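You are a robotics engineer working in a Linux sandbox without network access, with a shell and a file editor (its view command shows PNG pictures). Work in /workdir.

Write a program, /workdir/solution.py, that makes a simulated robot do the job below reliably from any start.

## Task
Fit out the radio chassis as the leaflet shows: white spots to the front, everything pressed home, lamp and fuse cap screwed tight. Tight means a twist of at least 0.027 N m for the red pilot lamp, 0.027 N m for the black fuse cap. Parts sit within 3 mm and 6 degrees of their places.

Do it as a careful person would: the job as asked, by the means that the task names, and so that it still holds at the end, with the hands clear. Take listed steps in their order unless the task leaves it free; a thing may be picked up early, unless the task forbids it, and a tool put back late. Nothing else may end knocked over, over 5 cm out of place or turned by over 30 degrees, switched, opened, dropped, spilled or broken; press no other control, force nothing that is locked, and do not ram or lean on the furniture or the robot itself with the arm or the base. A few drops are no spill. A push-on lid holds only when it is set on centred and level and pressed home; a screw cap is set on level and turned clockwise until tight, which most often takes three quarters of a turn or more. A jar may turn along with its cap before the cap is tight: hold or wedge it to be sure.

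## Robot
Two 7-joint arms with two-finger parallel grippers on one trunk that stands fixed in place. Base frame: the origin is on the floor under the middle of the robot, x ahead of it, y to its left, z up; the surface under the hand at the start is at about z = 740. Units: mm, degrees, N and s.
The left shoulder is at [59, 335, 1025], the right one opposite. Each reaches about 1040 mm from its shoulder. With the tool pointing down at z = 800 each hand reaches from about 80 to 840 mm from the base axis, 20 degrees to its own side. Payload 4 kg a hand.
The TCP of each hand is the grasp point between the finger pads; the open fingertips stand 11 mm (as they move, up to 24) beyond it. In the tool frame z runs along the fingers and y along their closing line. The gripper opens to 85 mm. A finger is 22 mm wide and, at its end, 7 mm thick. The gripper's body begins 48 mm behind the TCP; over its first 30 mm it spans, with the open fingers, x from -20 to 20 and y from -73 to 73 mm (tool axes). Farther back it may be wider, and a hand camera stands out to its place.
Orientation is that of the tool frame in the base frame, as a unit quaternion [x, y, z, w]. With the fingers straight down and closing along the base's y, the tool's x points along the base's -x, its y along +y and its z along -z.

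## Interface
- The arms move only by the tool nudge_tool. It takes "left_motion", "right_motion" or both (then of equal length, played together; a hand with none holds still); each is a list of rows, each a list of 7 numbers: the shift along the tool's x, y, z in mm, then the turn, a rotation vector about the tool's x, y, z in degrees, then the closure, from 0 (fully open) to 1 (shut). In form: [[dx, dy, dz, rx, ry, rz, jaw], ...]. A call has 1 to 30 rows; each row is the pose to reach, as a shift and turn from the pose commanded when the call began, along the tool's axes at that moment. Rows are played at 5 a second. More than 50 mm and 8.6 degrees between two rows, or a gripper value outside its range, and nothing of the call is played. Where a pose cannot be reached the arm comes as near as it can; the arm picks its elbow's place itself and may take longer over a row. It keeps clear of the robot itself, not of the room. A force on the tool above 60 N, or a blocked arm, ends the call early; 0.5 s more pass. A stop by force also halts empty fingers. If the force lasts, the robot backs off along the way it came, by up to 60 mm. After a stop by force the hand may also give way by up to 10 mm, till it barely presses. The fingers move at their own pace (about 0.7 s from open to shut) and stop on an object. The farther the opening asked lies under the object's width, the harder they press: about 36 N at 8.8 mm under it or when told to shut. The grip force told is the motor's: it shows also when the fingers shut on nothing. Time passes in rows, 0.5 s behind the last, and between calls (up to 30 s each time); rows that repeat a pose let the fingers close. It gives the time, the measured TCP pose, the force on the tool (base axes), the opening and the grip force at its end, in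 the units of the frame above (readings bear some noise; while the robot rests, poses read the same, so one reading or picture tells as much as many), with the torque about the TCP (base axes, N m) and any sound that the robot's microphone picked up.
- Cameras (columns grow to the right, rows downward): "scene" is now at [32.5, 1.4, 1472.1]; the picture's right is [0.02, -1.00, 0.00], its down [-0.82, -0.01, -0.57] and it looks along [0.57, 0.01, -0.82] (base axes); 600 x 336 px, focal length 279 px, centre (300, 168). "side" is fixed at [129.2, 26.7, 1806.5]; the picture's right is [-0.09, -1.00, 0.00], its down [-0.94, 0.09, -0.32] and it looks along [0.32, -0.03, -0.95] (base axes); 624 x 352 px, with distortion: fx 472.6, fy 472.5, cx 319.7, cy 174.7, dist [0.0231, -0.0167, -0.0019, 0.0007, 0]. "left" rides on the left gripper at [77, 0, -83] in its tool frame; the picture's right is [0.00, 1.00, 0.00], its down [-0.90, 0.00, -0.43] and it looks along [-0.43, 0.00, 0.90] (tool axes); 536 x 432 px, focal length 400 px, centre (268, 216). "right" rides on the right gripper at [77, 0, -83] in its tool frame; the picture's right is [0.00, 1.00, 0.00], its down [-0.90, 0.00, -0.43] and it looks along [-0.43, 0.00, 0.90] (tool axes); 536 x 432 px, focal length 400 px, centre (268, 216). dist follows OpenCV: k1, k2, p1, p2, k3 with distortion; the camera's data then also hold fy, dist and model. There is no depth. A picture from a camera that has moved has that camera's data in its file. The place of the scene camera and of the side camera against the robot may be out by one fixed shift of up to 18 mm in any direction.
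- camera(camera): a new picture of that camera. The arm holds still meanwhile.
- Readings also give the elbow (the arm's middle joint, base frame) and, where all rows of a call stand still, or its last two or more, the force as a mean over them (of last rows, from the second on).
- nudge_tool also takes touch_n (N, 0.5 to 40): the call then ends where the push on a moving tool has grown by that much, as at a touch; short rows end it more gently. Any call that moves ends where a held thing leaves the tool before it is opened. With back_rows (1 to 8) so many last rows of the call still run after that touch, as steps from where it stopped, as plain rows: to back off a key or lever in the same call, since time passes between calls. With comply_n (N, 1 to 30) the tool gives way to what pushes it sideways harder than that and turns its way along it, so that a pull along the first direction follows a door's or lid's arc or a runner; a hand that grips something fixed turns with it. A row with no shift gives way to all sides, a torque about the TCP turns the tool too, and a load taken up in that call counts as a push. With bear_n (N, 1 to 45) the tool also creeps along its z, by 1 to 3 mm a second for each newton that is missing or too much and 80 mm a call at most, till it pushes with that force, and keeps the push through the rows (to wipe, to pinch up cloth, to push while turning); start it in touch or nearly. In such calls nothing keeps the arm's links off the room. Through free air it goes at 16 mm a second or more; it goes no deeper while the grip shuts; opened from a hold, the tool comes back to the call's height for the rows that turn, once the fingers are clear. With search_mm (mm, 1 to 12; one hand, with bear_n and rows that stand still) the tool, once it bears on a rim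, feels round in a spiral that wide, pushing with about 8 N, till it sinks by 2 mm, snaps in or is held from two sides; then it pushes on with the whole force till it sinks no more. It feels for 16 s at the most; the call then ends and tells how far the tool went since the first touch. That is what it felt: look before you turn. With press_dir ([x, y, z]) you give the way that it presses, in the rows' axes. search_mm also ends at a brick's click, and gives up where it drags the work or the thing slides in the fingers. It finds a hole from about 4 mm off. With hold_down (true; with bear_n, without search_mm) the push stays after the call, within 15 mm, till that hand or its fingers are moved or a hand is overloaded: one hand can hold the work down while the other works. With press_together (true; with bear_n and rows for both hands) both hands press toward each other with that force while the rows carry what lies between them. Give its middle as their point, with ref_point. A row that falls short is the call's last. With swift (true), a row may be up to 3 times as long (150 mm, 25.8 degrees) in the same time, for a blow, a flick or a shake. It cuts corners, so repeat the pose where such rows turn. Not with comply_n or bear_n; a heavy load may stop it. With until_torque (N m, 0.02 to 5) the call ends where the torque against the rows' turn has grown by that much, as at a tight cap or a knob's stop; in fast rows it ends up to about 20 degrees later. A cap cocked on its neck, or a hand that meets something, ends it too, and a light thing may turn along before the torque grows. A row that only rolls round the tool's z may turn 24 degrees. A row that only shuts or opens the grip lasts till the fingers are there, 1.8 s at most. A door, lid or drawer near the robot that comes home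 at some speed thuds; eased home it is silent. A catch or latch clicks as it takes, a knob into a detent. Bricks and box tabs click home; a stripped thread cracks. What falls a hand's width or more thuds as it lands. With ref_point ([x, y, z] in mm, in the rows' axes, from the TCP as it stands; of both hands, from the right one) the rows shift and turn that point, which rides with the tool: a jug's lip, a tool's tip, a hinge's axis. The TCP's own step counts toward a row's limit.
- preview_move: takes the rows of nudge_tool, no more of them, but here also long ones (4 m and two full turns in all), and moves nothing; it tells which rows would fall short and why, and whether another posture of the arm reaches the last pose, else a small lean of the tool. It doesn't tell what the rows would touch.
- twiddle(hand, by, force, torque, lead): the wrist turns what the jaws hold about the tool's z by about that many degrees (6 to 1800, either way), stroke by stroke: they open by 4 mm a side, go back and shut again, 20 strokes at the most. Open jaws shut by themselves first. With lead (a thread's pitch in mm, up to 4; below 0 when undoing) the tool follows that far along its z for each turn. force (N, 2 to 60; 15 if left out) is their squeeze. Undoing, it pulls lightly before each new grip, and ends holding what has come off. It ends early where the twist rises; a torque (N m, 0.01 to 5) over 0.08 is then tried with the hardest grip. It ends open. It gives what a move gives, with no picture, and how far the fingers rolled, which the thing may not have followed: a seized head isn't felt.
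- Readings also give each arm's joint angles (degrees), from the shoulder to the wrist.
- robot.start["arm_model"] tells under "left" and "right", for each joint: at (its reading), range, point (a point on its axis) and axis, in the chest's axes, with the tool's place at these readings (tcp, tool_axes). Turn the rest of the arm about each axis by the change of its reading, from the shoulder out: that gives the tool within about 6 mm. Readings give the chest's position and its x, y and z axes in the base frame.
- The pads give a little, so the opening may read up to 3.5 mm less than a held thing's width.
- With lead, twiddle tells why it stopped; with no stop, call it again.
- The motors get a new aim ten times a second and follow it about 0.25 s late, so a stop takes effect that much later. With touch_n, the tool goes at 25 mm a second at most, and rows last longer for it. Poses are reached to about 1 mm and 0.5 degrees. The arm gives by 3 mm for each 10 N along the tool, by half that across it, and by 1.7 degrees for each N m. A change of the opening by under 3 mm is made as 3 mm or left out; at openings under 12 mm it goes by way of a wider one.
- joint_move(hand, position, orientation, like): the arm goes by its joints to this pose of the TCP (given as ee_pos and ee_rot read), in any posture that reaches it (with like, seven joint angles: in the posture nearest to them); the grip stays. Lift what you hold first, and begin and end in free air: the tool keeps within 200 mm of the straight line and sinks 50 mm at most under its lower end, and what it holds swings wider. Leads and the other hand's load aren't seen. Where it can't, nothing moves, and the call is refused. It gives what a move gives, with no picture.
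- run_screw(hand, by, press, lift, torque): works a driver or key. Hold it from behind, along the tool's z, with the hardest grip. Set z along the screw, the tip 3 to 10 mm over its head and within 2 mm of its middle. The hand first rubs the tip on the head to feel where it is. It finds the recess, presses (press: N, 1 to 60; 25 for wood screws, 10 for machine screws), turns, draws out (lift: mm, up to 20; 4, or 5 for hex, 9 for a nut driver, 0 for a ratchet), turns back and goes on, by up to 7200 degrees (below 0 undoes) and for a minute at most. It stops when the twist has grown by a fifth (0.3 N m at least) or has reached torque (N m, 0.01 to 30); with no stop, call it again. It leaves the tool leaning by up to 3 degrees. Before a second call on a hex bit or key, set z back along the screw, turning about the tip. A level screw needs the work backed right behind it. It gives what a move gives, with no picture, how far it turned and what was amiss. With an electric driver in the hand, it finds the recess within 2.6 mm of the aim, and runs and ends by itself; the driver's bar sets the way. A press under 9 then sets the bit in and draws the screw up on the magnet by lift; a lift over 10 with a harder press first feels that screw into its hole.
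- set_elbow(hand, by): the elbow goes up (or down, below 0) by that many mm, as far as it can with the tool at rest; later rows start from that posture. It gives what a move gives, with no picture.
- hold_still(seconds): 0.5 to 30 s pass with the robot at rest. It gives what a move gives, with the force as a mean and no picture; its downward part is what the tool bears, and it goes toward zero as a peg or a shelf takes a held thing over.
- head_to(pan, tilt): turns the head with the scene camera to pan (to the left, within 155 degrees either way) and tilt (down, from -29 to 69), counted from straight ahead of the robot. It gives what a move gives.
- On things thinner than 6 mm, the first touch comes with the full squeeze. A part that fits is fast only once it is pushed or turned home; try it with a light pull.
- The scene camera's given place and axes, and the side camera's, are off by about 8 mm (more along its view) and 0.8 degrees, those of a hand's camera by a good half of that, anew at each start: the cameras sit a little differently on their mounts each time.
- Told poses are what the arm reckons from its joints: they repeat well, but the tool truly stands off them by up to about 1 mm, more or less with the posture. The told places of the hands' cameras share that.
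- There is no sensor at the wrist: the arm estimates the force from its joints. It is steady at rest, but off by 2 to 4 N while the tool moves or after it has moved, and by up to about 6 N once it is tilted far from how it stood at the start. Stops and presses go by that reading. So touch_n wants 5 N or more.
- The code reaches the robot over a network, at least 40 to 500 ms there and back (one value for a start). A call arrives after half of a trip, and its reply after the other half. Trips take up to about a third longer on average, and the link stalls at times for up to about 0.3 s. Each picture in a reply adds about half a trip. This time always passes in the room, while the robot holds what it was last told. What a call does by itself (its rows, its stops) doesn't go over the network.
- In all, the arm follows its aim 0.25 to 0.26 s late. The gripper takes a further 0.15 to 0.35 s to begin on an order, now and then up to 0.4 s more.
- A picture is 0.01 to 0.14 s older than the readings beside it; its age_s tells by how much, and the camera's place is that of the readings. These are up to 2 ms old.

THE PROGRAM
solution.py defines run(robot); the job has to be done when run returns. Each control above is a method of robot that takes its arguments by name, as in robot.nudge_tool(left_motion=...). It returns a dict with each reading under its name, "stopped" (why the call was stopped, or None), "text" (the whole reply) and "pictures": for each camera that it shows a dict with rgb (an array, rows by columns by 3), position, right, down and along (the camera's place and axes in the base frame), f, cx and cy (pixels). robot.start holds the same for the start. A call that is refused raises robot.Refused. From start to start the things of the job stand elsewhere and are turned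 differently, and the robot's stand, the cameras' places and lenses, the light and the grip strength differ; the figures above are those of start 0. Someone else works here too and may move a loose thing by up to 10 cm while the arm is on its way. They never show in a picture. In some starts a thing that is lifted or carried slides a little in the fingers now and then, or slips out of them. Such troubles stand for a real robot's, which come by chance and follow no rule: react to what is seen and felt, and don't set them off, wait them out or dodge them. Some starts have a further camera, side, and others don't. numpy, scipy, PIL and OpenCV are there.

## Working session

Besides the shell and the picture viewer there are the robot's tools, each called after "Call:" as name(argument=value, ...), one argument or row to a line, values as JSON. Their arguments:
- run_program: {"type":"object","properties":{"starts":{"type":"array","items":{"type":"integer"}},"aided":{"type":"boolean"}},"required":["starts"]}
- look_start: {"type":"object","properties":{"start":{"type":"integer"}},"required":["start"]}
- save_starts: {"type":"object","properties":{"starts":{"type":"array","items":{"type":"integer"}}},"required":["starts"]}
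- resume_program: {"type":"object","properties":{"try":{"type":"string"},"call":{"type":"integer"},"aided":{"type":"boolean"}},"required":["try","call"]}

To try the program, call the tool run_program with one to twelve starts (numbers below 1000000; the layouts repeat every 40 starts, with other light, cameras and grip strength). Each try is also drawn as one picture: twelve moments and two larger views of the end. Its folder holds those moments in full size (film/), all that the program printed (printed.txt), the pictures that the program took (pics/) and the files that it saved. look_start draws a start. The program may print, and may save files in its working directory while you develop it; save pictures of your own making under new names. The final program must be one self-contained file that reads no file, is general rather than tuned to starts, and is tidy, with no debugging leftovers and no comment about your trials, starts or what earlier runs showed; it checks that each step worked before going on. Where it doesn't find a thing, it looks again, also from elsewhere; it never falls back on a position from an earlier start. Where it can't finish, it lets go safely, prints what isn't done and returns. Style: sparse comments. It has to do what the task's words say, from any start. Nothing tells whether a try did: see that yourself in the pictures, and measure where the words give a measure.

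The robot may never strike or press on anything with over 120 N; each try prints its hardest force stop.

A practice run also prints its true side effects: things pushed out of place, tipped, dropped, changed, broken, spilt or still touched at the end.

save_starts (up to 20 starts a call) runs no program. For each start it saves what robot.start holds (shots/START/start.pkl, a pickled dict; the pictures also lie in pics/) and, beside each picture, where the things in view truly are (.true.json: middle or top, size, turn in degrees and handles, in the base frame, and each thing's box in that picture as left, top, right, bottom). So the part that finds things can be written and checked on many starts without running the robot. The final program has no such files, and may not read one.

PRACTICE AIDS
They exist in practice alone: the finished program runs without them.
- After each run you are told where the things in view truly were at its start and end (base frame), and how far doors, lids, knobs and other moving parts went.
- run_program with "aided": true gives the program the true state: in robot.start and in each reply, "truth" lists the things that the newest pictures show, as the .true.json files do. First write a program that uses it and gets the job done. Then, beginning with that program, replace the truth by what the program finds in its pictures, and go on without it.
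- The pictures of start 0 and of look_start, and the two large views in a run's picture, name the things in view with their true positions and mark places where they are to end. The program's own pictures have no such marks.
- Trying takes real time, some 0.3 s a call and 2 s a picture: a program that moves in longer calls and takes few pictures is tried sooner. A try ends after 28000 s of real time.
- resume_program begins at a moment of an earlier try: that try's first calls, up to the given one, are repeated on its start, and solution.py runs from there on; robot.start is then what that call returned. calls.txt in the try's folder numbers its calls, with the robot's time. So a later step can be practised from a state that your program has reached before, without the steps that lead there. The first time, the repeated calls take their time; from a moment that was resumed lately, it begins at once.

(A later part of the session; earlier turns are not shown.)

Call:
run_program(
  starts=[80,81,82,83,84,85,86,87,88,89,90,91],
  aided=true,
)

```text
start 80: the program crashed; ended at 0 s after 0 calls; force stops 0; side effects: none; picture: runs/013_start80/film.png
truly, at the start (base frame, mm): radio chassis middle [526.0, -46.0, 793.0], turned -91.0 degrees; black fuse cap middle [479.0, -396.0, 762.0], turned -92.0 degrees; red pilot lamp middle [482.0, -316.0, 764.0], turned -92.0 degrees; tuning knob middle [401.0, -353.0, 768.0], turned -92.0 degrees; small radio knob middle [404.0, -273.0, 768.0], turned -92.0 degrees; small radio knob middle [398.0, -433.0, 768.0], turned -92.0 degrees; black crystal holder middle [519.0, 166.0, 768.0], turned -1.0 degrees; orange capacitor middle [581.0, 254.0, 782.0], turned -1.0 degrees; green plug-in coil middle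 [461.0, 257.0, 778.0], turned -1.0 degrees; yellow plug-in coil middle [635.0, 237.0, 754.0], turned -170.0 degrees; blue plug-in coil middle [349.0, 273.0, 754.0], turned 3.0 degrees; screening can middle [574.0, -280.0, 791.0], turned -92.0 degrees; screening can middle [571.0, -360.0, 791.0], turned -92.0 degrees; screening can middle [568.0, -440.0, 791.0], turned -92.0 degrees; red radio valve middle [523.0, 346.0, 793.0], turned -1.0 degrees; gold radio valve middle [551.0, 421.0, 756.0], turned 101.0 degrees
truly, at the end (base frame, mm): radio chassis middle [526.0, -46.0, 793.0], turned -91.0 degrees; black fuse cap middle [479.0, -396.0, 762.0], turned -92.0 degrees; red pilot lamp middle [482.0, -316.0, 764.0], turned -92.0 degrees; tuning knob middle [401.0, -353.0, 768.0], turned -92.0 degrees; small radio knob middle [404.0, -273.0, 768.0], turned -92.0 degrees; small radio knob middle [398.0, -433.0, 768.0], turned -92.0 degrees; black crystal holder middle [519.0, 166.0, 768.0], turned -1.0 degrees; orange capacitor middle [581.0, 254.0, 782.0], turned -1.0 degrees; green plug-in coil middle [461.0, 257.0, 778.0], turned -1.0 degrees; yellow plug-in coil middle [635.0, 237.0, 754.0], turned -170.0 degrees; blue plug-in coil middle [349.0, 273.0, 754.0], turned 3.0 degrees; screening can middle [574.0, -280.0, 791.0], turned -92.0 degrees; screening can middle [571.0, -360.0, 791.0], turned -92.0 degrees; screening can middle [568.0, -440.0, 791.0], turned -92.0 degrees; red radio valve middle [523.0, 346.0, 793.0], turned -1.0 degrees; gold radio valve middle [551.0, 421.0, 756.0], turned 101.0 degrees
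Traceback (most recent call last):
  File "solution.py", line 219, in <module>
    CAN = Shape([(0, 0, "mirror"), (0, 23.5, "mirror"), (61, 23.5, "metal"), (64, 20.5, "metal"), (64, 0, None)])
TypeError: Shape.__init__() missing 1 required positional argument: 'grips'

start 81: the program crashed; ended at 0 s after 0 calls; force stops 0; side effects: none; picture: runs/013_start81/film.png
truly, at the start (base frame, mm): radio chassis middle [470.0, 7.0, 793.0], turned -95.0 degrees; black fuse cap middle [392.0, -354.0, 762.0], turned -98.0 degrees; red pilot lamp middle [404.0, -275.0, 764.0], turned -98.0 degrees; tuning knob middle [319.0, -302.0, 768.0], turned -98.0 degrees; small radio knob middle [331.0, -223.0, 768.0], turned -98.0 degrees; small radio knob middle [307.0, -382.0, 768.0], turned -98.0 degrees; black crystal holder middle [476.0, 520.0, 750.0], turned 41.0 degrees; orange capacitor middle [451.0, 279.0, 782.0], turned -106.0 degrees; green plug-in coil middle [485.0, 394.0, 778.0], turned -106.0 degrees; yellow plug-in coil middle [468.0, 337.0, 778.0], turned -106.0 degrees; blue plug-in coil middle [310.0, 472.0, 754.0], turned -93.0 degrees; screening can middle [499.0, -248.0, 791.0], turned -98.0 degrees; screening can middle [487.0, -328.0, 791.0], turned -98.0 degrees; screening can middle [475.0, -407.0, 791.0], turned -98.0 degrees; red radio valve middle [342.0, 197.0, 756.0], turned 92.0 degrees; gold radio valve middle [588.0, 426.0, 793.0], turned -106.0 degrees
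truly, at the end (base frame, mm): radio chassis middle [470.0, 7.0, 793.0], turned -95.0 degrees; black fuse cap middle [392.0, -354.0, 762.0], turned -98.0 degrees; red pilot lamp middle [404.0, -275.0, 764.0], turned -98.0 degrees; tuning knob middle [319.0, -302.0, 768.0], turned -98.0 degrees; small radio knob middle [331.0, -223.0, 768.0], turned -98.0 degrees; small radio knob middle [307.0, -382.0, 768.0], turned -98.0 degrees; black crystal holder middle [476.0, 520.0, 750.0], turned 41.0 degrees; orange capacitor middle [451.0, 279.0, 782.0], turned -106.0 degrees; green plug-in coil middle [485.0, 394.0, 778.0], turned -106.0 degrees; yellow plug-in coil middle [468.0, 337.0, 778.0], turned -106.0 degrees; blue plug-in coil middle [310.0, 472.0, 754.0], turned -93.0 degrees; screening can middle [499.0, -248.0, 791.0], turned -98.0 degrees; screening can middle [487.0, -328.0, 791.0], turned -98.0 degrees; screening can middle [475.0, -407.0, 791.0], turned -98.0 degrees; red radio valve middle [342.0, 197.0, 756.0], turned 92.0 degrees; gold radio valve middle [588.0, 426.0, 793.0], turned -106.0 degrees
Traceback (most recent call last):
  File "solution.py", line 219, in <module>
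    CAN = Shape([(0, 0, "mirror"), (0, 23.5, "mirror"), (61, 23.5, "metal"), (64, 20.5, "metal"), (64, 0, None)])
TypeError: Shape.__init__() missing 1 required positional argument: 'grips'

start 82: the program crashed; ended at 0 s after 0 calls; force stops 0; side effects: none; picture: runs/013_start82/film.png
truly, at the start (base frame, mm): radio chassis middle [529.0, -34.0, 793.0], turned 2.0 degrees; black fuse cap middle [569.0, -358.0, 762.0], turned -84.0 degrees; red pilot lamp middle [561.0, -279.0, 764.0], turned -84.0 degrees; tuning knob middle [485.0, -326.0, 768.0], turned -84.0 degrees; small radio knob middle [477.0, -247.0, 768.0], turned -84.0 degrees; small radio knob middle [494.0, -406.0, 768.0], turned -84.0 degrees; black crystal holder middle [321.0, 149.0, 750.0], turned 45.0 degrees; orange capacitor middle [507.0, 167.0, 755.0], turned -83.0 degrees; green plug-in coil middle [440.0, 340.0, 778.0], turned -79.0 degrees; yellow plug-in coil middle [451.0, 281.0, 778.0], turned -79.0 degrees; blue plug-in coil middle [429.0, 399.0, 778.0], turned -79.0 degrees; screening can middle [646.0, -230.0, 791.0], turned -84.0 degrees; screening can middle [655.0, -309.0, 791.0], turned -84.0 degrees; screening can middle [663.0, -389.0, 791.0], turned -84.0 degrees; red radio valve middle [647.0, 197.0, 756.0], turned -142.0 degrees; gold radio valve middle [515.0, 514.0, 756.0], turned 111.0 degrees
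truly, at the end (base frame, mm): radio chassis middle [529.0, -34.0, 793.0], turned 2.0 degrees; black fuse cap middle [569.0, -358.0, 762.0], turned -84.0 degrees; red pilot lamp middle [561.0, -279.0, 764.0], turned -84.0 degrees; tuning knob middle [485.0, -326.0, 768.0], turned -84.0 degrees; small radio knob middle [477.0, -247.0, 768.0], turned -84.0 degrees; small radio knob middle [494.0, -406.0, 768.0], turned -84.0 degrees; black crystal holder middle [321.0, 149.0, 750.0], turned 45.0 degrees; orange capacitor middle [507.0, 167.0, 755.0], turned -83.0 degrees; green plug-in coil middle [440.0, 340.0, 778.0], turned -79.0 degrees; yellow plug-in coil middle [451.0, 281.0, 778.0], turned -79.0 degrees; blue plug-in coil middle [429.0, 399.0, 778.0], turned -79.0 degrees; screening can middle [646.0, -230.0, 791.0], turned -84.0 degrees; screening can middle [655.0, -309.0, 791.0], turned -84.0 degrees; screening can middle [663.0, -389.0, 791.0], turned -84.0 degrees; red radio valve middle [647.0, 197.0, 756.0], turned -142.0 degrees; gold radio valve middle [515.0, 514.0, 756.0], turned 111.0 degrees
Traceback (most recent call last):
  File "solution.py", line 219, in <module>
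    CAN = Shape([(0, 0, "mirror"), (0, 23.5, "mirror"), (61, 23.5, "metal"), (64, 20.5, "metal"), (64, 0, None)])
TypeError: Shape.__init__() missing 1 required positional argument: 'grips'

start 83: the program crashed; ended at 0 s after 0 calls; force stops 0; side effects: none; picture: runs/013_start83/film.png
truly, at the start (base frame, mm): radio chassis middle [552.0, 3.0, 793.0], turned -81.0 degrees; black fuse cap middle [574.0, -368.0, 762.0], turned -73.0 degrees; red pilot lamp middle [551.0, -291.0, 764.0], turned -73.0 degrees; tuning knob middle [486.0, -353.0, 768.0], turned -73.0 degrees; small radio knob middle [463.0, -276.0, 768.0], turned -73.0 degrees; small radio knob middle [509.0, -429.0, 768.0], turned -73.0 degrees; black crystal holder middle [309.0, 348.0, 756.0], turned -81.0 degrees; orange capacitor middle [477.0, 224.0, 782.0], turned -81.0 degrees; green plug-in coil middle [459.0, 343.0, 778.0], turned -81.0 degrees; yellow plug-in coil middle [309.0, 244.0, 754.0], turned 177.0 degrees; blue plug-in coil middle [402.0, 469.0, 754.0], turned -123.0 degrees; screening can middle [626.0, -227.0, 791.0], turned -73.0 degrees; screening can middle [649.0, -303.0, 791.0], turned -73.0 degrees; screening can middle [672.0, -380.0, 791.0], turned -73.0 degrees; red radio valve middle [557.0, 298.0, 793.0], turned -81.0 degrees; gold radio valve middle [502.0, 506.0, 756.0], turned -175.0 degrees
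truly, at the end (base frame, mm): radio chassis middle [552.0, 3.0, 793.0], turned -81.0 degrees; black fuse cap middle [574.0, -368.0, 762.0], turned -73.0 degrees; red pilot lamp middle [551.0, -291.0, 764.0], turned -73.0 degrees; tuning knob middle [486.0, -353.0, 768.0], turned -73.0 degrees; small radio knob middle [463.0, -276.0, 768.0], turned -73.0 degrees; small radio knob middle [509.0, -429.0, 768.0], turned -73.0 degrees; black crystal holder middle [309.0, 348.0, 756.0], turned -81.0 degrees; orange capacitor middle [477.0, 224.0, 782.0], turned -81.0 degrees; green plug-in coil middle [459.0, 343.0, 778.0], turned -81.0 degrees; yellow plug-in coil middle [309.0, 244.0, 754.0], turned 177.0 degrees; blue plug-in coil middle [402.0, 469.0, 754.0], turned -123.0 degrees; screening can middle [626.0, -227.0, 791.0], turned -73.0 degrees; screening can middle [649.0, -303.0, 791.0], turned -73.0 degrees; screening can middle [672.0, -380.0, 791.0], turned -73.0 degrees; red radio valve middle [557.0, 298.0, 793.0], turned -81.0 degrees; gold radio valve middle [502.0, 506.0, 756.0], turned -175.0 degrees
Traceback (most recent call last):
  File "solution.py", line 219, in <module>
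    CAN = Shape([(0, 0, "mirror"), (0, 23.5, "mirror"), (61, 23.5, "metal"), (64, 20.5, "metal"), (64, 0, None)])
TypeError: Shape.__init__() missing 1 required positional argument: 'grips'

start 84: the program crashed; ended at 0 s after 0 calls; force stops 0; side effects: none; picture: runs/013_start84/film.png
truly, at the start (base frame, mm): radio chassis middle [572.0, -77.0, 793.0], turned -78.0 degrees; black fuse cap middle [596.0, -439.0, 762.0], turned -78.0 degrees; red pilot lamp middle [579.0, -361.0, 764.0], turned -78.0 degrees; tuning knob middle [509.0, -416.0, 768.0], turned -78.0 degrees; small radio knob middle [493.0, -338.0, 768.0], turned -78.0 degrees; small radio knob middle [526.0, -495.0, 768.0], turned -78.0 degrees; black crystal holder middle [466.0, 255.0, 768.0], turned -88.0 degrees; orange capacitor middle [663.0, 169.0, 755.0], turned -180.0 degrees; green plug-in coil middle [549.0, 387.0, 772.0], turned 97.0 degrees; yellow plug-in coil middle [473.0, 198.0, 778.0], turned -78.0 degrees; blue plug-in coil middle [316.0, 158.0, 754.0], turned 16.0 degrees; screening can middle [659.0, -303.0, 791.0], turned -78.0 degrees; screening can middle [676.0, -382.0, 791.0], turned -78.0 degrees; screening can middle [692.0, -460.0, 791.0], turned -78.0 degrees; red radio valve middle [561.0, 217.0, 793.0], turned -78.0 degrees; gold radio valve middle [630.0, 400.0, 756.0], turned -113.0 degrees
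truly, at the end (base frame, mm): radio chassis middle [572.0, -77.0, 793.0], turned -78.0 degrees; black fuse cap middle [596.0, -439.0, 762.0], turned -78.0 degrees; red pilot lamp middle [579.0, -361.0, 764.0], turned -78.0 degrees; tuning knob middle [509.0, -416.0, 768.0], turned -78.0 degrees; small radio knob middle [493.0, -338.0, 768.0], turned -78.0 degrees; small radio knob middle [526.0, -495.0, 768.0], turned -78.0 degrees; black crystal holder middle [466.0, 255.0, 768.0], turned -88.0 degrees; orange capacitor middle [663.0, 169.0, 755.0], turned -180.0 degrees; green plug-in coil middle [549.0, 387.0, 772.0], turned 97.0 degrees; yellow plug-in coil middle [473.0, 198.0, 778.0], turned -78.0 degrees; blue plug-in coil middle [316.0, 158.0, 754.0], turned 16.0 degrees; screening can middle [659.0, -303.0, 791.0], turned -78.0 degrees; screening can middle [676.0, -382.0, 791.0], turned -78.0 degrees; screening can middle [692.0, -460.0, 791.0], turned -78.0 degrees; red radio valve middle [561.0, 217.0, 793.0], turned -78.0 degrees; gold radio valve middle [630.0, 400.0, 756.0], turned -113.0 degrees
Traceback (most recent call last):
  File "solution.py", line 219, in <module>
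    CAN = Shape([(0, 0, "mirror"), (0, 23.5, "mirror"), (61, 23.5, "metal"), (64, 20.5, "metal"), (64, 0, None)])
TypeError: Shape.__init__() missing 1 required positional argument: 'grips'

start 85: the program crashed; ended at 0 s after 0 calls; force stops 0; side effects: none; picture: runs/013_start85/film.png
truly, at the start (base frame, mm): radio chassis middle [533.0, -1.0, 793.0], turned -90.0 degrees; black fuse cap middle [485.0, -361.0, 762.0], turned -90.0 degrees; red pilot lamp middle [485.0, -281.0, 764.0], turned -90.0 degrees; tuning knob middle [405.0, -321.0, 768.0], turned -90.0 degrees; small radio knob middle [404.0, -241.0, 768.0], turned -90.0 degrees; small radio knob middle [406.0, -401.0, 768.0], turned -90.0 degrees; black crystal holder middle [509.0, 457.0, 756.0], turned -180.0 degrees; orange capacitor middle [493.0, 229.0, 782.0], turned -90.0 degrees; green plug-in coil middle [333.0, 289.0, 754.0], turned -5.0 degrees; yellow plug-in coil middle [357.0, 474.0, 754.0], turned -102.0 degrees; blue plug-in coil middle [493.0, 409.0, 778.0], turned -90.0 degrees; screening can middle [574.0, -240.0, 791.0], turned -90.0 degrees; screening can middle [575.0, -320.0, 791.0], turned -90.0 degrees; screening can middle [576.0, -400.0, 791.0], turned -90.0 degrees; red radio valve middle [583.0, 289.0, 793.0], turned -90.0 degrees; gold radio valve middle [672.0, 488.0, 756.0], turned 125.0 degrees
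truly, at the end (base frame, mm): radio chassis middle [533.0, -1.0, 793.0], turned -90.0 degrees; black fuse cap middle [485.0, -361.0, 762.0], turned -90.0 degrees; red pilot lamp middle [485.0, -281.0, 764.0], turned -90.0 degrees; tuning knob middle [405.0, -321.0, 768.0], turned -90.0 degrees; small radio knob middle [404.0, -241.0, 768.0], turned -90.0 degrees; small radio knob middle [406.0, -401.0, 768.0], turned -90.0 degrees; black crystal holder middle [509.0, 457.0, 756.0], turned -180.0 degrees; orange capacitor middle [493.0, 229.0, 782.0], turned -90.0 degrees; green plug-in coil middle [333.0, 289.0, 754.0], turned -5.0 degrees; yellow plug-in coil middle [357.0, 474.0, 754.0], turned -102.0 degrees; blue plug-in coil middle [493.0, 409.0, 778.0], turned -90.0 degrees; screening can middle [574.0, -240.0, 791.0], turned -90.0 degrees; screening can middle [575.0, -320.0, 791.0], turned -90.0 degrees; screening can middle [576.0, -400.0, 791.0], turned -90.0 degrees; red radio valve middle [583.0, 289.0, 793.0], turned -90.0 degrees; gold radio valve middle [672.0, 488.0, 756.0], turned 125.0 degrees
Traceback (most recent call last):
  File "solution.py", line 219, in <module>
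    CAN = Shape([(0, 0, "mirror"), (0, 23.5, "mirror"), (61, 23.5, "metal"), (64, 20.5, "metal"), (64, 0, None)])
TypeError: Shape.__init__() missing 1 required positional argument: 'grips'

start 86: the program crashed; ended at 0 s after 0 calls; force stops 0; side effects: none; picture: runs/013_start86/film.png
truly, at the start (base frame, mm): radio chassis middle [635.0, -14.0, 793.0], turned -101.0 degrees; black fuse cap middle [526.0, -356.0, 762.0], turned -103.0 degrees; red pilot lamp middle [544.0, -278.0, 764.0], turned -103.0 degrees; tuning knob middle [457.0, -298.0, 768.0], turned -103.0 degrees; small radio knob middle [476.0, -220.0, 768.0], turned -103.0 degrees; small radio knob middle [439.0, -376.0, 768.0], turned -103.0 degrees; black crystal holder middle [565.0, 296.0, 768.0], turned -101.0 degrees; orange capacitor middle [641.0, 219.0, 782.0], turned -101.0 degrees; green plug-in coil middle [665.0, 337.0, 778.0], turned -101.0 degrees; yellow plug-in coil middle [499.0, 198.0, 754.0], turned 64.0 degrees; blue plug-in coil middle [578.0, 495.0, 754.0], turned 79.0 degrees; screening can middle [641.0, -260.0, 791.0], turned -103.0 degrees; screening can middle [623.0, -338.0, 791.0], turned -103.0 degrees; screening can middle [604.0, -415.0, 791.0], turned -103.0 degrees; red radio valve middle [833.0, 364.0, 756.0], turned -177.0 degrees; gold radio valve middle [496.0, 314.0, 756.0], turned -175.0 degrees
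truly, at the end (base frame, mm): radio chassis middle [635.0, -14.0, 793.0], turned -101.0 degrees; black fuse cap middle [526.0, -356.0, 762.0], turned -103.0 degrees; red pilot lamp middle [544.0, -278.0, 764.0], turned -103.0 degrees; tuning knob middle [457.0, -298.0, 768.0], turned -103.0 degrees; small radio knob middle [476.0, -220.0, 768.0], turned -103.0 degrees; small radio knob middle [439.0, -376.0, 768.0], turned -103.0 degrees; black crystal holder middle [565.0, 296.0, 768.0], turned -101.0 degrees; orange capacitor middle [641.0, 219.0, 782.0], turned -101.0 degrees; green plug-in coil middle [665.0, 337.0, 778.0], turned -101.0 degrees; yellow plug-in coil middle [499.0, 198.0, 754.0], turned 64.0 degrees; blue plug-in coil middle [578.0, 495.0, 754.0], turned 79.0 degrees; screening can middle [641.0, -260.0, 791.0], turned -103.0 degrees; screening can middle [623.0, -338.0, 791.0], turned -103.0 degrees; screening can middle [604.0, -415.0, 791.0], turned -103.0 degrees; red radio valve middle [833.0, 364.0, 756.0], turned -177.0 degrees; gold radio valve middle [496.0, 314.0, 756.0], turned -175.0 degrees
Traceback (most recent call last):
  File "solution.py", line 219, in <module>
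    CAN = Shape([(0, 0, "mirror"), (0, 23.5, "mirror"), (61, 23.5, "metal"), (64, 20.5, "metal"), (64, 0, None)])
TypeError: Shape.__init__() missing 1 required positional argument: 'grips'

start 87: the program crashed; ended at 0 s after 0 calls; force stops 0; side effects: none; picture: runs/013_start87/film.png
truly, at the start (base frame, mm): radio chassis middle [618.0, 27.0, 793.0], turned -76.0 degrees; black fuse cap middle [659.0, -334.0, 762.0], turned -76.0 degrees; red pilot lamp middle [639.0, -257.0, 764.0], turned -76.0 degrees; tuning knob middle [571.0, -315.0, 768.0], turned -76.0 degrees; small radio knob middle [551.0, -238.0, 768.0], turned -76.0 degrees; small radio knob middle [591.0, -393.0, 768.0], turned -76.0 degrees; black crystal holder middle [356.0, 260.0, 753.0], turned -95.0 degrees; orange capacitor middle [522.0, 240.0, 782.0], turned -76.0 degrees; green plug-in coil middle [508.0, 296.0, 778.0], turned 48.0 degrees; yellow plug-in coil middle [389.0, 150.0, 754.0], turned -123.0 degrees; blue plug-in coil middle [644.0, 420.0, 754.0], turned -30.0 degrees; screening can middle [716.0, -196.0, 791.0], turned -76.0 degrees; screening can middle [736.0, -273.0, 791.0], turned -76.0 degrees; screening can middle [756.0, -351.0, 791.0], turned -76.0 degrees; red radio valve middle [594.0, 320.0, 793.0], turned -76.0 degrees; gold radio valve middle [491.0, 524.0, 756.0], turned 143.0 degrees
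truly, at the end (base frame, mm): radio chassis middle [618.0, 27.0, 793.0], turned -76.0 degrees; black fuse cap middle [659.0, -334.0, 762.0], turned -76.0 degrees; red pilot lamp middle [639.0, -257.0, 764.0], turned -76.0 degrees; tuning knob middle [571.0, -315.0, 768.0], turned -76.0 degrees; small radio knob middle [551.0, -238.0, 768.0], turned -76.0 degrees; small radio knob middle [591.0, -393.0, 768.0], turned -76.0 degrees; black crystal holder middle [356.0, 260.0, 753.0], turned -95.0 degrees; orange capacitor middle [522.0, 240.0, 782.0], turned -76.0 degrees; green plug-in coil middle [508.0, 296.0, 778.0], turned 48.0 degrees; yellow plug-in coil middle [389.0, 150.0, 754.0], turned -123.0 degrees; blue plug-in coil middle [644.0, 420.0, 754.0], turned -30.0 degrees; screening can middle [716.0, -196.0, 791.0], turned -76.0 degrees; screening can middle [736.0, -273.0, 791.0], turned -76.0 degrees; screening can middle [756.0, -351.0, 791.0], turned -76.0 degrees; red radio valve middle [594.0, 320.0, 793.0], turned -76.0 degrees; gold radio valve middle [491.0, 524.0, 756.0], turned 143.0 degrees
Traceback (most recent call last):
  File "solution.py", line 219, in <module>
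    CAN = Shape([(0, 0, "mirror"), (0, 23.5, "mirror"), (61, 23.5, "metal"), (64, 20.5, "metal"), (64, 0, None)])
TypeError: Shape.__init__() missing 1 required positional argument: 'grips'

start 88: the program crashed; ended at 0 s after 0 calls; force stops 0; side effects: none; picture: runs/013_start88/film.png
truly, at the start (base frame, mm): radio chassis middle [613.0, -73.0, 793.0], turned -85.0 degrees; black fuse cap middle [616.0, -449.0, 762.0], turned -75.0 degrees; red pilot lamp middle [594.0, -372.0, 764.0], turned -75.0 degrees; tuning knob middle [528.0, -431.0, 768.0], turned -75.0 degrees; small radio knob middle [507.0, -354.0, 768.0], turned -75.0 degrees; small radio knob middle [549.0, -509.0, 768.0], turned -75.0 degrees; black crystal holder middle [742.0, 209.0, 750.0], turned 27.0 degrees; orange capacitor middle [553.0, 153.0, 782.0], turned -85.0 degrees; green plug-in coil middle [384.0, 275.0, 754.0], turned 169.0 degrees; yellow plug-in coil middle [733.0, 267.0, 754.0], turned 80.0 degrees; blue plug-in coil middle [391.0, 208.0, 754.0], turned -8.0 degrees; screening can middle [671.0, -309.0, 791.0], turned -75.0 degrees; screening can middle [692.0, -386.0, 791.0], turned -75.0 degrees; screening can middle [713.0, -464.0, 791.0], turned -75.0 degrees; red radio valve middle [739.0, 353.0, 756.0], turned 4.0 degrees; gold radio valve middle [627.0, 340.0, 793.0], turned -85.0 degrees
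truly, at the end (base frame, mm): radio chassis middle [613.0, -73.0, 793.0], turned -85.0 degrees; black fuse cap middle [616.0, -449.0, 762.0], turned -75.0 degrees; red pilot lamp middle [594.0, -372.0, 764.0], turned -75.0 degrees; tuning knob middle [528.0, -431.0, 768.0], turned -75.0 degrees; small radio knob middle [507.0, -354.0, 768.0], turned -75.0 degrees; small radio knob middle [549.0, -509.0, 768.0], turned -75.0 degrees; black crystal holder middle [742.0, 209.0, 750.0], turned 27.0 degrees; orange capacitor middle [553.0, 153.0, 782.0], turned -85.0 degrees; green plug-in coil middle [384.0, 275.0, 754.0], turned 169.0 degrees; yellow plug-in coil middle [733.0, 267.0, 754.0], turned 80.0 degrees; blue plug-in coil middle [391.0, 208.0, 754.0], turned -8.0 degrees; screening can middle [671.0, -309.0, 791.0], turned -75.0 degrees; screening can middle [692.0, -386.0, 791.0], turned -75.0 degrees; screening can middle [713.0, -464.0, 791.0], turned -75.0 degrees; red radio valve middle [739.0, 353.0, 756.0], turned 4.0 degrees; gold radio valve middle [627.0, 340.0, 793.0], turned -85.0 degrees
Traceback (most recent call last):
  File "solution.py", line 219, in <module>
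    CAN = Shape([(0, 0, "mirror"), (0, 23.5, "mirror"), (61, 23.5, "metal"), (64, 20.5, "metal"), (64, 0, None)])
TypeError: Shape.__init__() missing 1 required positional argument: 'grips'

start 89: the program crashed; ended at 0 s after 0 calls; force stops 0; side effects: none; picture: runs/013_start89/film.png
truly, at the start (base frame, mm): radio chassis middle [557.0, -4.0, 793.0], turned -97.0 degrees; black fuse cap middle [486.0, -371.0, 762.0], turned -92.0 degrees; red pilot lamp middle [489.0, -291.0, 764.0], turned -92.0 degrees; tuning knob middle [408.0, -328.0, 768.0], turned -92.0 degrees; small radio knob middle [411.0, -248.0, 768.0], turned -92.0 degrees; small radio knob middle [405.0, -408.0, 768.0], turned -92.0 degrees; black crystal holder middle [437.0, 151.0, 750.0], turned 154.0 degrees; orange capacitor middle [512.0, 490.0, 755.0], turned -69.0 degrees; green plug-in coil middle [387.0, 217.0, 754.0], turned -16.0 degrees; yellow plug-in coil middle [551.0, 288.0, 778.0], turned -97.0 degrees; blue plug-in coil middle [396.0, 420.0, 754.0], turned 176.0 degrees; screening can middle [581.0, -255.0, 791.0], turned -92.0 degrees; screening can middle [578.0, -335.0, 791.0], turned -92.0 degrees; screening can middle [574.0, -415.0, 791.0], turned -92.0 degrees; red radio valve middle [640.0, 278.0, 793.0], turned -97.0 degrees; gold radio valve middle [642.0, 508.0, 756.0], turned 83.0 degrees
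truly, at the end (base frame, mm): radio chassis middle [557.0, -4.0, 793.0], turned -97.0 degrees; black fuse cap middle [486.0, -371.0, 762.0], turned -92.0 degrees; red pilot lamp middle [489.0, -291.0, 764.0], turned -92.0 degrees; tuning knob middle [408.0, -328.0, 768.0], turned -92.0 degrees; small radio knob middle [411.0, -248.0, 768.0], turned -92.0 degrees; small radio knob middle [405.0, -408.0, 768.0], turned -92.0 degrees; black crystal holder middle [437.0, 151.0, 750.0], turned 154.0 degrees; orange capacitor middle [512.0, 490.0, 755.0], turned -69.0 degrees; green plug-in coil middle [387.0, 217.0, 754.0], turned -16.0 degrees; yellow plug-in coil middle [551.0, 288.0, 778.0], turned -97.0 degrees; blue plug-in coil middle [396.0, 420.0, 754.0], turned 176.0 degrees; screening can middle [581.0, -255.0, 791.0], turned -92.0 degrees; screening can middle [578.0, -335.0, 791.0], turned -92.0 degrees; screening can middle [574.0, -415.0, 791.0], turned -92.0 degrees; red radio valve middle [640.0, 278.0, 793.0], turned -97.0 degrees; gold radio valve middle [642.0, 508.0, 756.0], turned 83.0 degrees
Traceback (most recent call last):
  File "solution.py", line 219, in <module>
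    CAN = Shape([(0, 0, "mirror"), (0, 23.5, "mirror"), (61, 23.5, "metal"), (64, 20.5, "metal"), (64, 0, None)])
TypeError: Shape.__init__() missing 1 required positional argument: 'grips'

start 90: the program crashed; ended at 0 s after 0 calls; force stops 0; side effects: none; picture: runs/013_start90/film.png
truly, at the start (base frame, mm): radio chassis middle [623.0, -50.0, 793.0], turned -85.0 degrees; black fuse cap middle [607.0, -402.0, 762.0], turned -85.0 degrees; red pilot lamp middle [600.0, -323.0, 764.0], turned -85.0 degrees; tuning knob middle [524.0, -369.0, 768.0], turned -85.0 degrees; small radio knob middle [517.0, -290.0, 768.0], turned -85.0 degrees; small radio knob middle [530.0, -449.0, 768.0], turned -85.0 degrees; black crystal holder middle [643.0, 341.0, 768.0], turned -75.0 degrees; orange capacitor middle [566.0, 156.0, 782.0], turned -85.0 degrees; green plug-in coil middle [489.0, 399.0, 754.0], turned -112.0 degrees; yellow plug-in coil middle [403.0, 212.0, 754.0], turned -172.0 degrees; blue plug-in coil middle [688.0, 414.0, 754.0], turned -171.0 degrees; screening can middle [686.0, -275.0, 791.0], turned -85.0 degrees; screening can middle [693.0, -355.0, 791.0], turned -85.0 degrees; screening can middle [700.0, -435.0, 791.0], turned -85.0 degrees; red radio valve middle [651.0, 223.0, 793.0], turned -85.0 degrees; gold radio valve middle [756.0, 227.0, 756.0], turned -165.0 degrees
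truly, at the end (base frame, mm): radio chassis middle [623.0, -50.0, 793.0], turned -85.0 degrees; black fuse cap middle [607.0, -402.0, 762.0], turned -85.0 degrees; red pilot lamp middle [600.0, -323.0, 764.0], turned -85.0 degrees; tuning knob middle [524.0, -369.0, 768.0], turned -85.0 degrees; small radio knob middle [517.0, -290.0, 768.0], turned -85.0 degrees; small radio knob middle [530.0, -449.0, 768.0], turned -85.0 degrees; black crystal holder middle [643.0, 341.0, 768.0], turned -75.0 degrees; orange capacitor middle [566.0, 156.0, 782.0], turned -85.0 degrees; green plug-in coil middle [489.0, 399.0, 754.0], turned -112.0 degrees; yellow plug-in coil middle [403.0, 212.0, 754.0], turned -172.0 degrees; blue plug-in coil middle [688.0, 414.0, 754.0], turned -171.0 degrees; screening can middle [686.0, -275.0, 791.0], turned -85.0 degrees; screening can middle [693.0, -355.0, 791.0], turned -85.0 degrees; screening can middle [700.0, -435.0, 791.0], turned -85.0 degrees; red radio valve middle [651.0, 223.0, 793.0], turned -85.0 degrees; gold radio valve middle [756.0, 227.0, 756.0], turned -165.0 degrees
Traceback (most recent call last):
  File "solution.py", line 219, in <module>
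    CAN = Shape([(0, 0, "mirror"), (0, 23.5, "mirror"), (61, 23.5, "metal"), (64, 20.5, "metal"), (64, 0, None)])
TypeError: Shape.__init__() missing 1 required positional argument: 'grips'

start 91: the program crashed; ended at 0 s after 0 calls; force stops 0; side effects: none; picture: runs/013_start91/film.png
truly, at the start (base frame, mm): radio chassis middle [458.0, -38.0, 793.0], turned 8.0 degrees; black fuse cap middle [409.0, -377.0, 762.0], turned -89.0 degrees; red pilot lamp middle [408.0, -297.0, 764.0], turned -89.0 degrees; tuning knob middle [329.0, -338.0, 768.0], turned -89.0 degrees; small radio knob middle [327.0, -258.0, 768.0], turned -89.0 degrees; small radio knob middle [330.0, -418.0, 768.0], turned -89.0 degrees; black crystal holder middle [587.0, 244.0, 750.0], turned 171.0 degrees; orange capacitor middle [277.0, 339.0, 755.0], turned 171.0 degrees; green plug-in coil middle [442.0, 339.0, 778.0], turned -93.0 degrees; yellow plug-in coil middle [439.0, 279.0, 778.0], turned -93.0 degrees; blue plug-in coil middle [513.0, 474.0, 754.0], turned 57.0 degrees; screening can middle [497.0, -256.0, 791.0], turned -89.0 degrees; screening can middle [499.0, -336.0, 791.0], turned -89.0 degrees; screening can middle [500.0, -416.0, 791.0], turned -89.0 degrees; red radio valve middle [529.0, 275.0, 793.0], turned -93.0 degrees; gold radio valve middle [535.0, 394.0, 793.0], turned -93.0 degrees
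truly, at the end (base frame, mm): radio chassis middle [458.0, -38.0, 793.0], turned 8.0 degrees; black fuse cap middle [409.0, -377.0, 762.0], turned -89.0 degrees; red pilot lamp middle [408.0, -297.0, 764.0], turned -89.0 degrees; tuning knob middle [329.0, -338.0, 768.0], turned -89.0 degrees; small radio knob middle [327.0, -258.0, 768.0], turned -89.0 degrees; small radio knob middle [330.0, -418.0, 768.0], turned -89.0 degrees; black crystal holder middle [587.0, 244.0, 750.0], turned 171.0 degrees; orange capacitor middle [277.0, 339.0, 755.0], turned 171.0 degrees; green plug-in coil middle [442.0, 339.0, 778.0], turned -93.0 degrees; yellow plug-in coil middle [439.0, 279.0, 778.0], turned -93.0 degrees; blue plug-in coil middle [513.0, 474.0, 754.0], turned 57.0 degrees; screening can middle [497.0, -256.0, 791.0], turned -89.0 degrees; screening can middle [499.0, -336.0, 791.0], turned -89.0 degrees; screening can middle [500.0, -416.0, 791.0], turned -89.0 degrees; red radio valve middle [529.0, 275.0, 793.0], turned -93.0 degrees; gold radio valve middle [535.0, 394.0, 793.0], turned -93.0 degrees
Traceback (most recent call last):
  File "solution.py", line 219, in <module>
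    CAN = Shape([(0, 0, "mirror"), (0, 23.5, "mirror"), (61, 23.5, "metal"), (64, 20.5, "metal"), (64, 0, None)])
TypeError: Shape.__init__() missing 1 required positional argument: 'grips'
```

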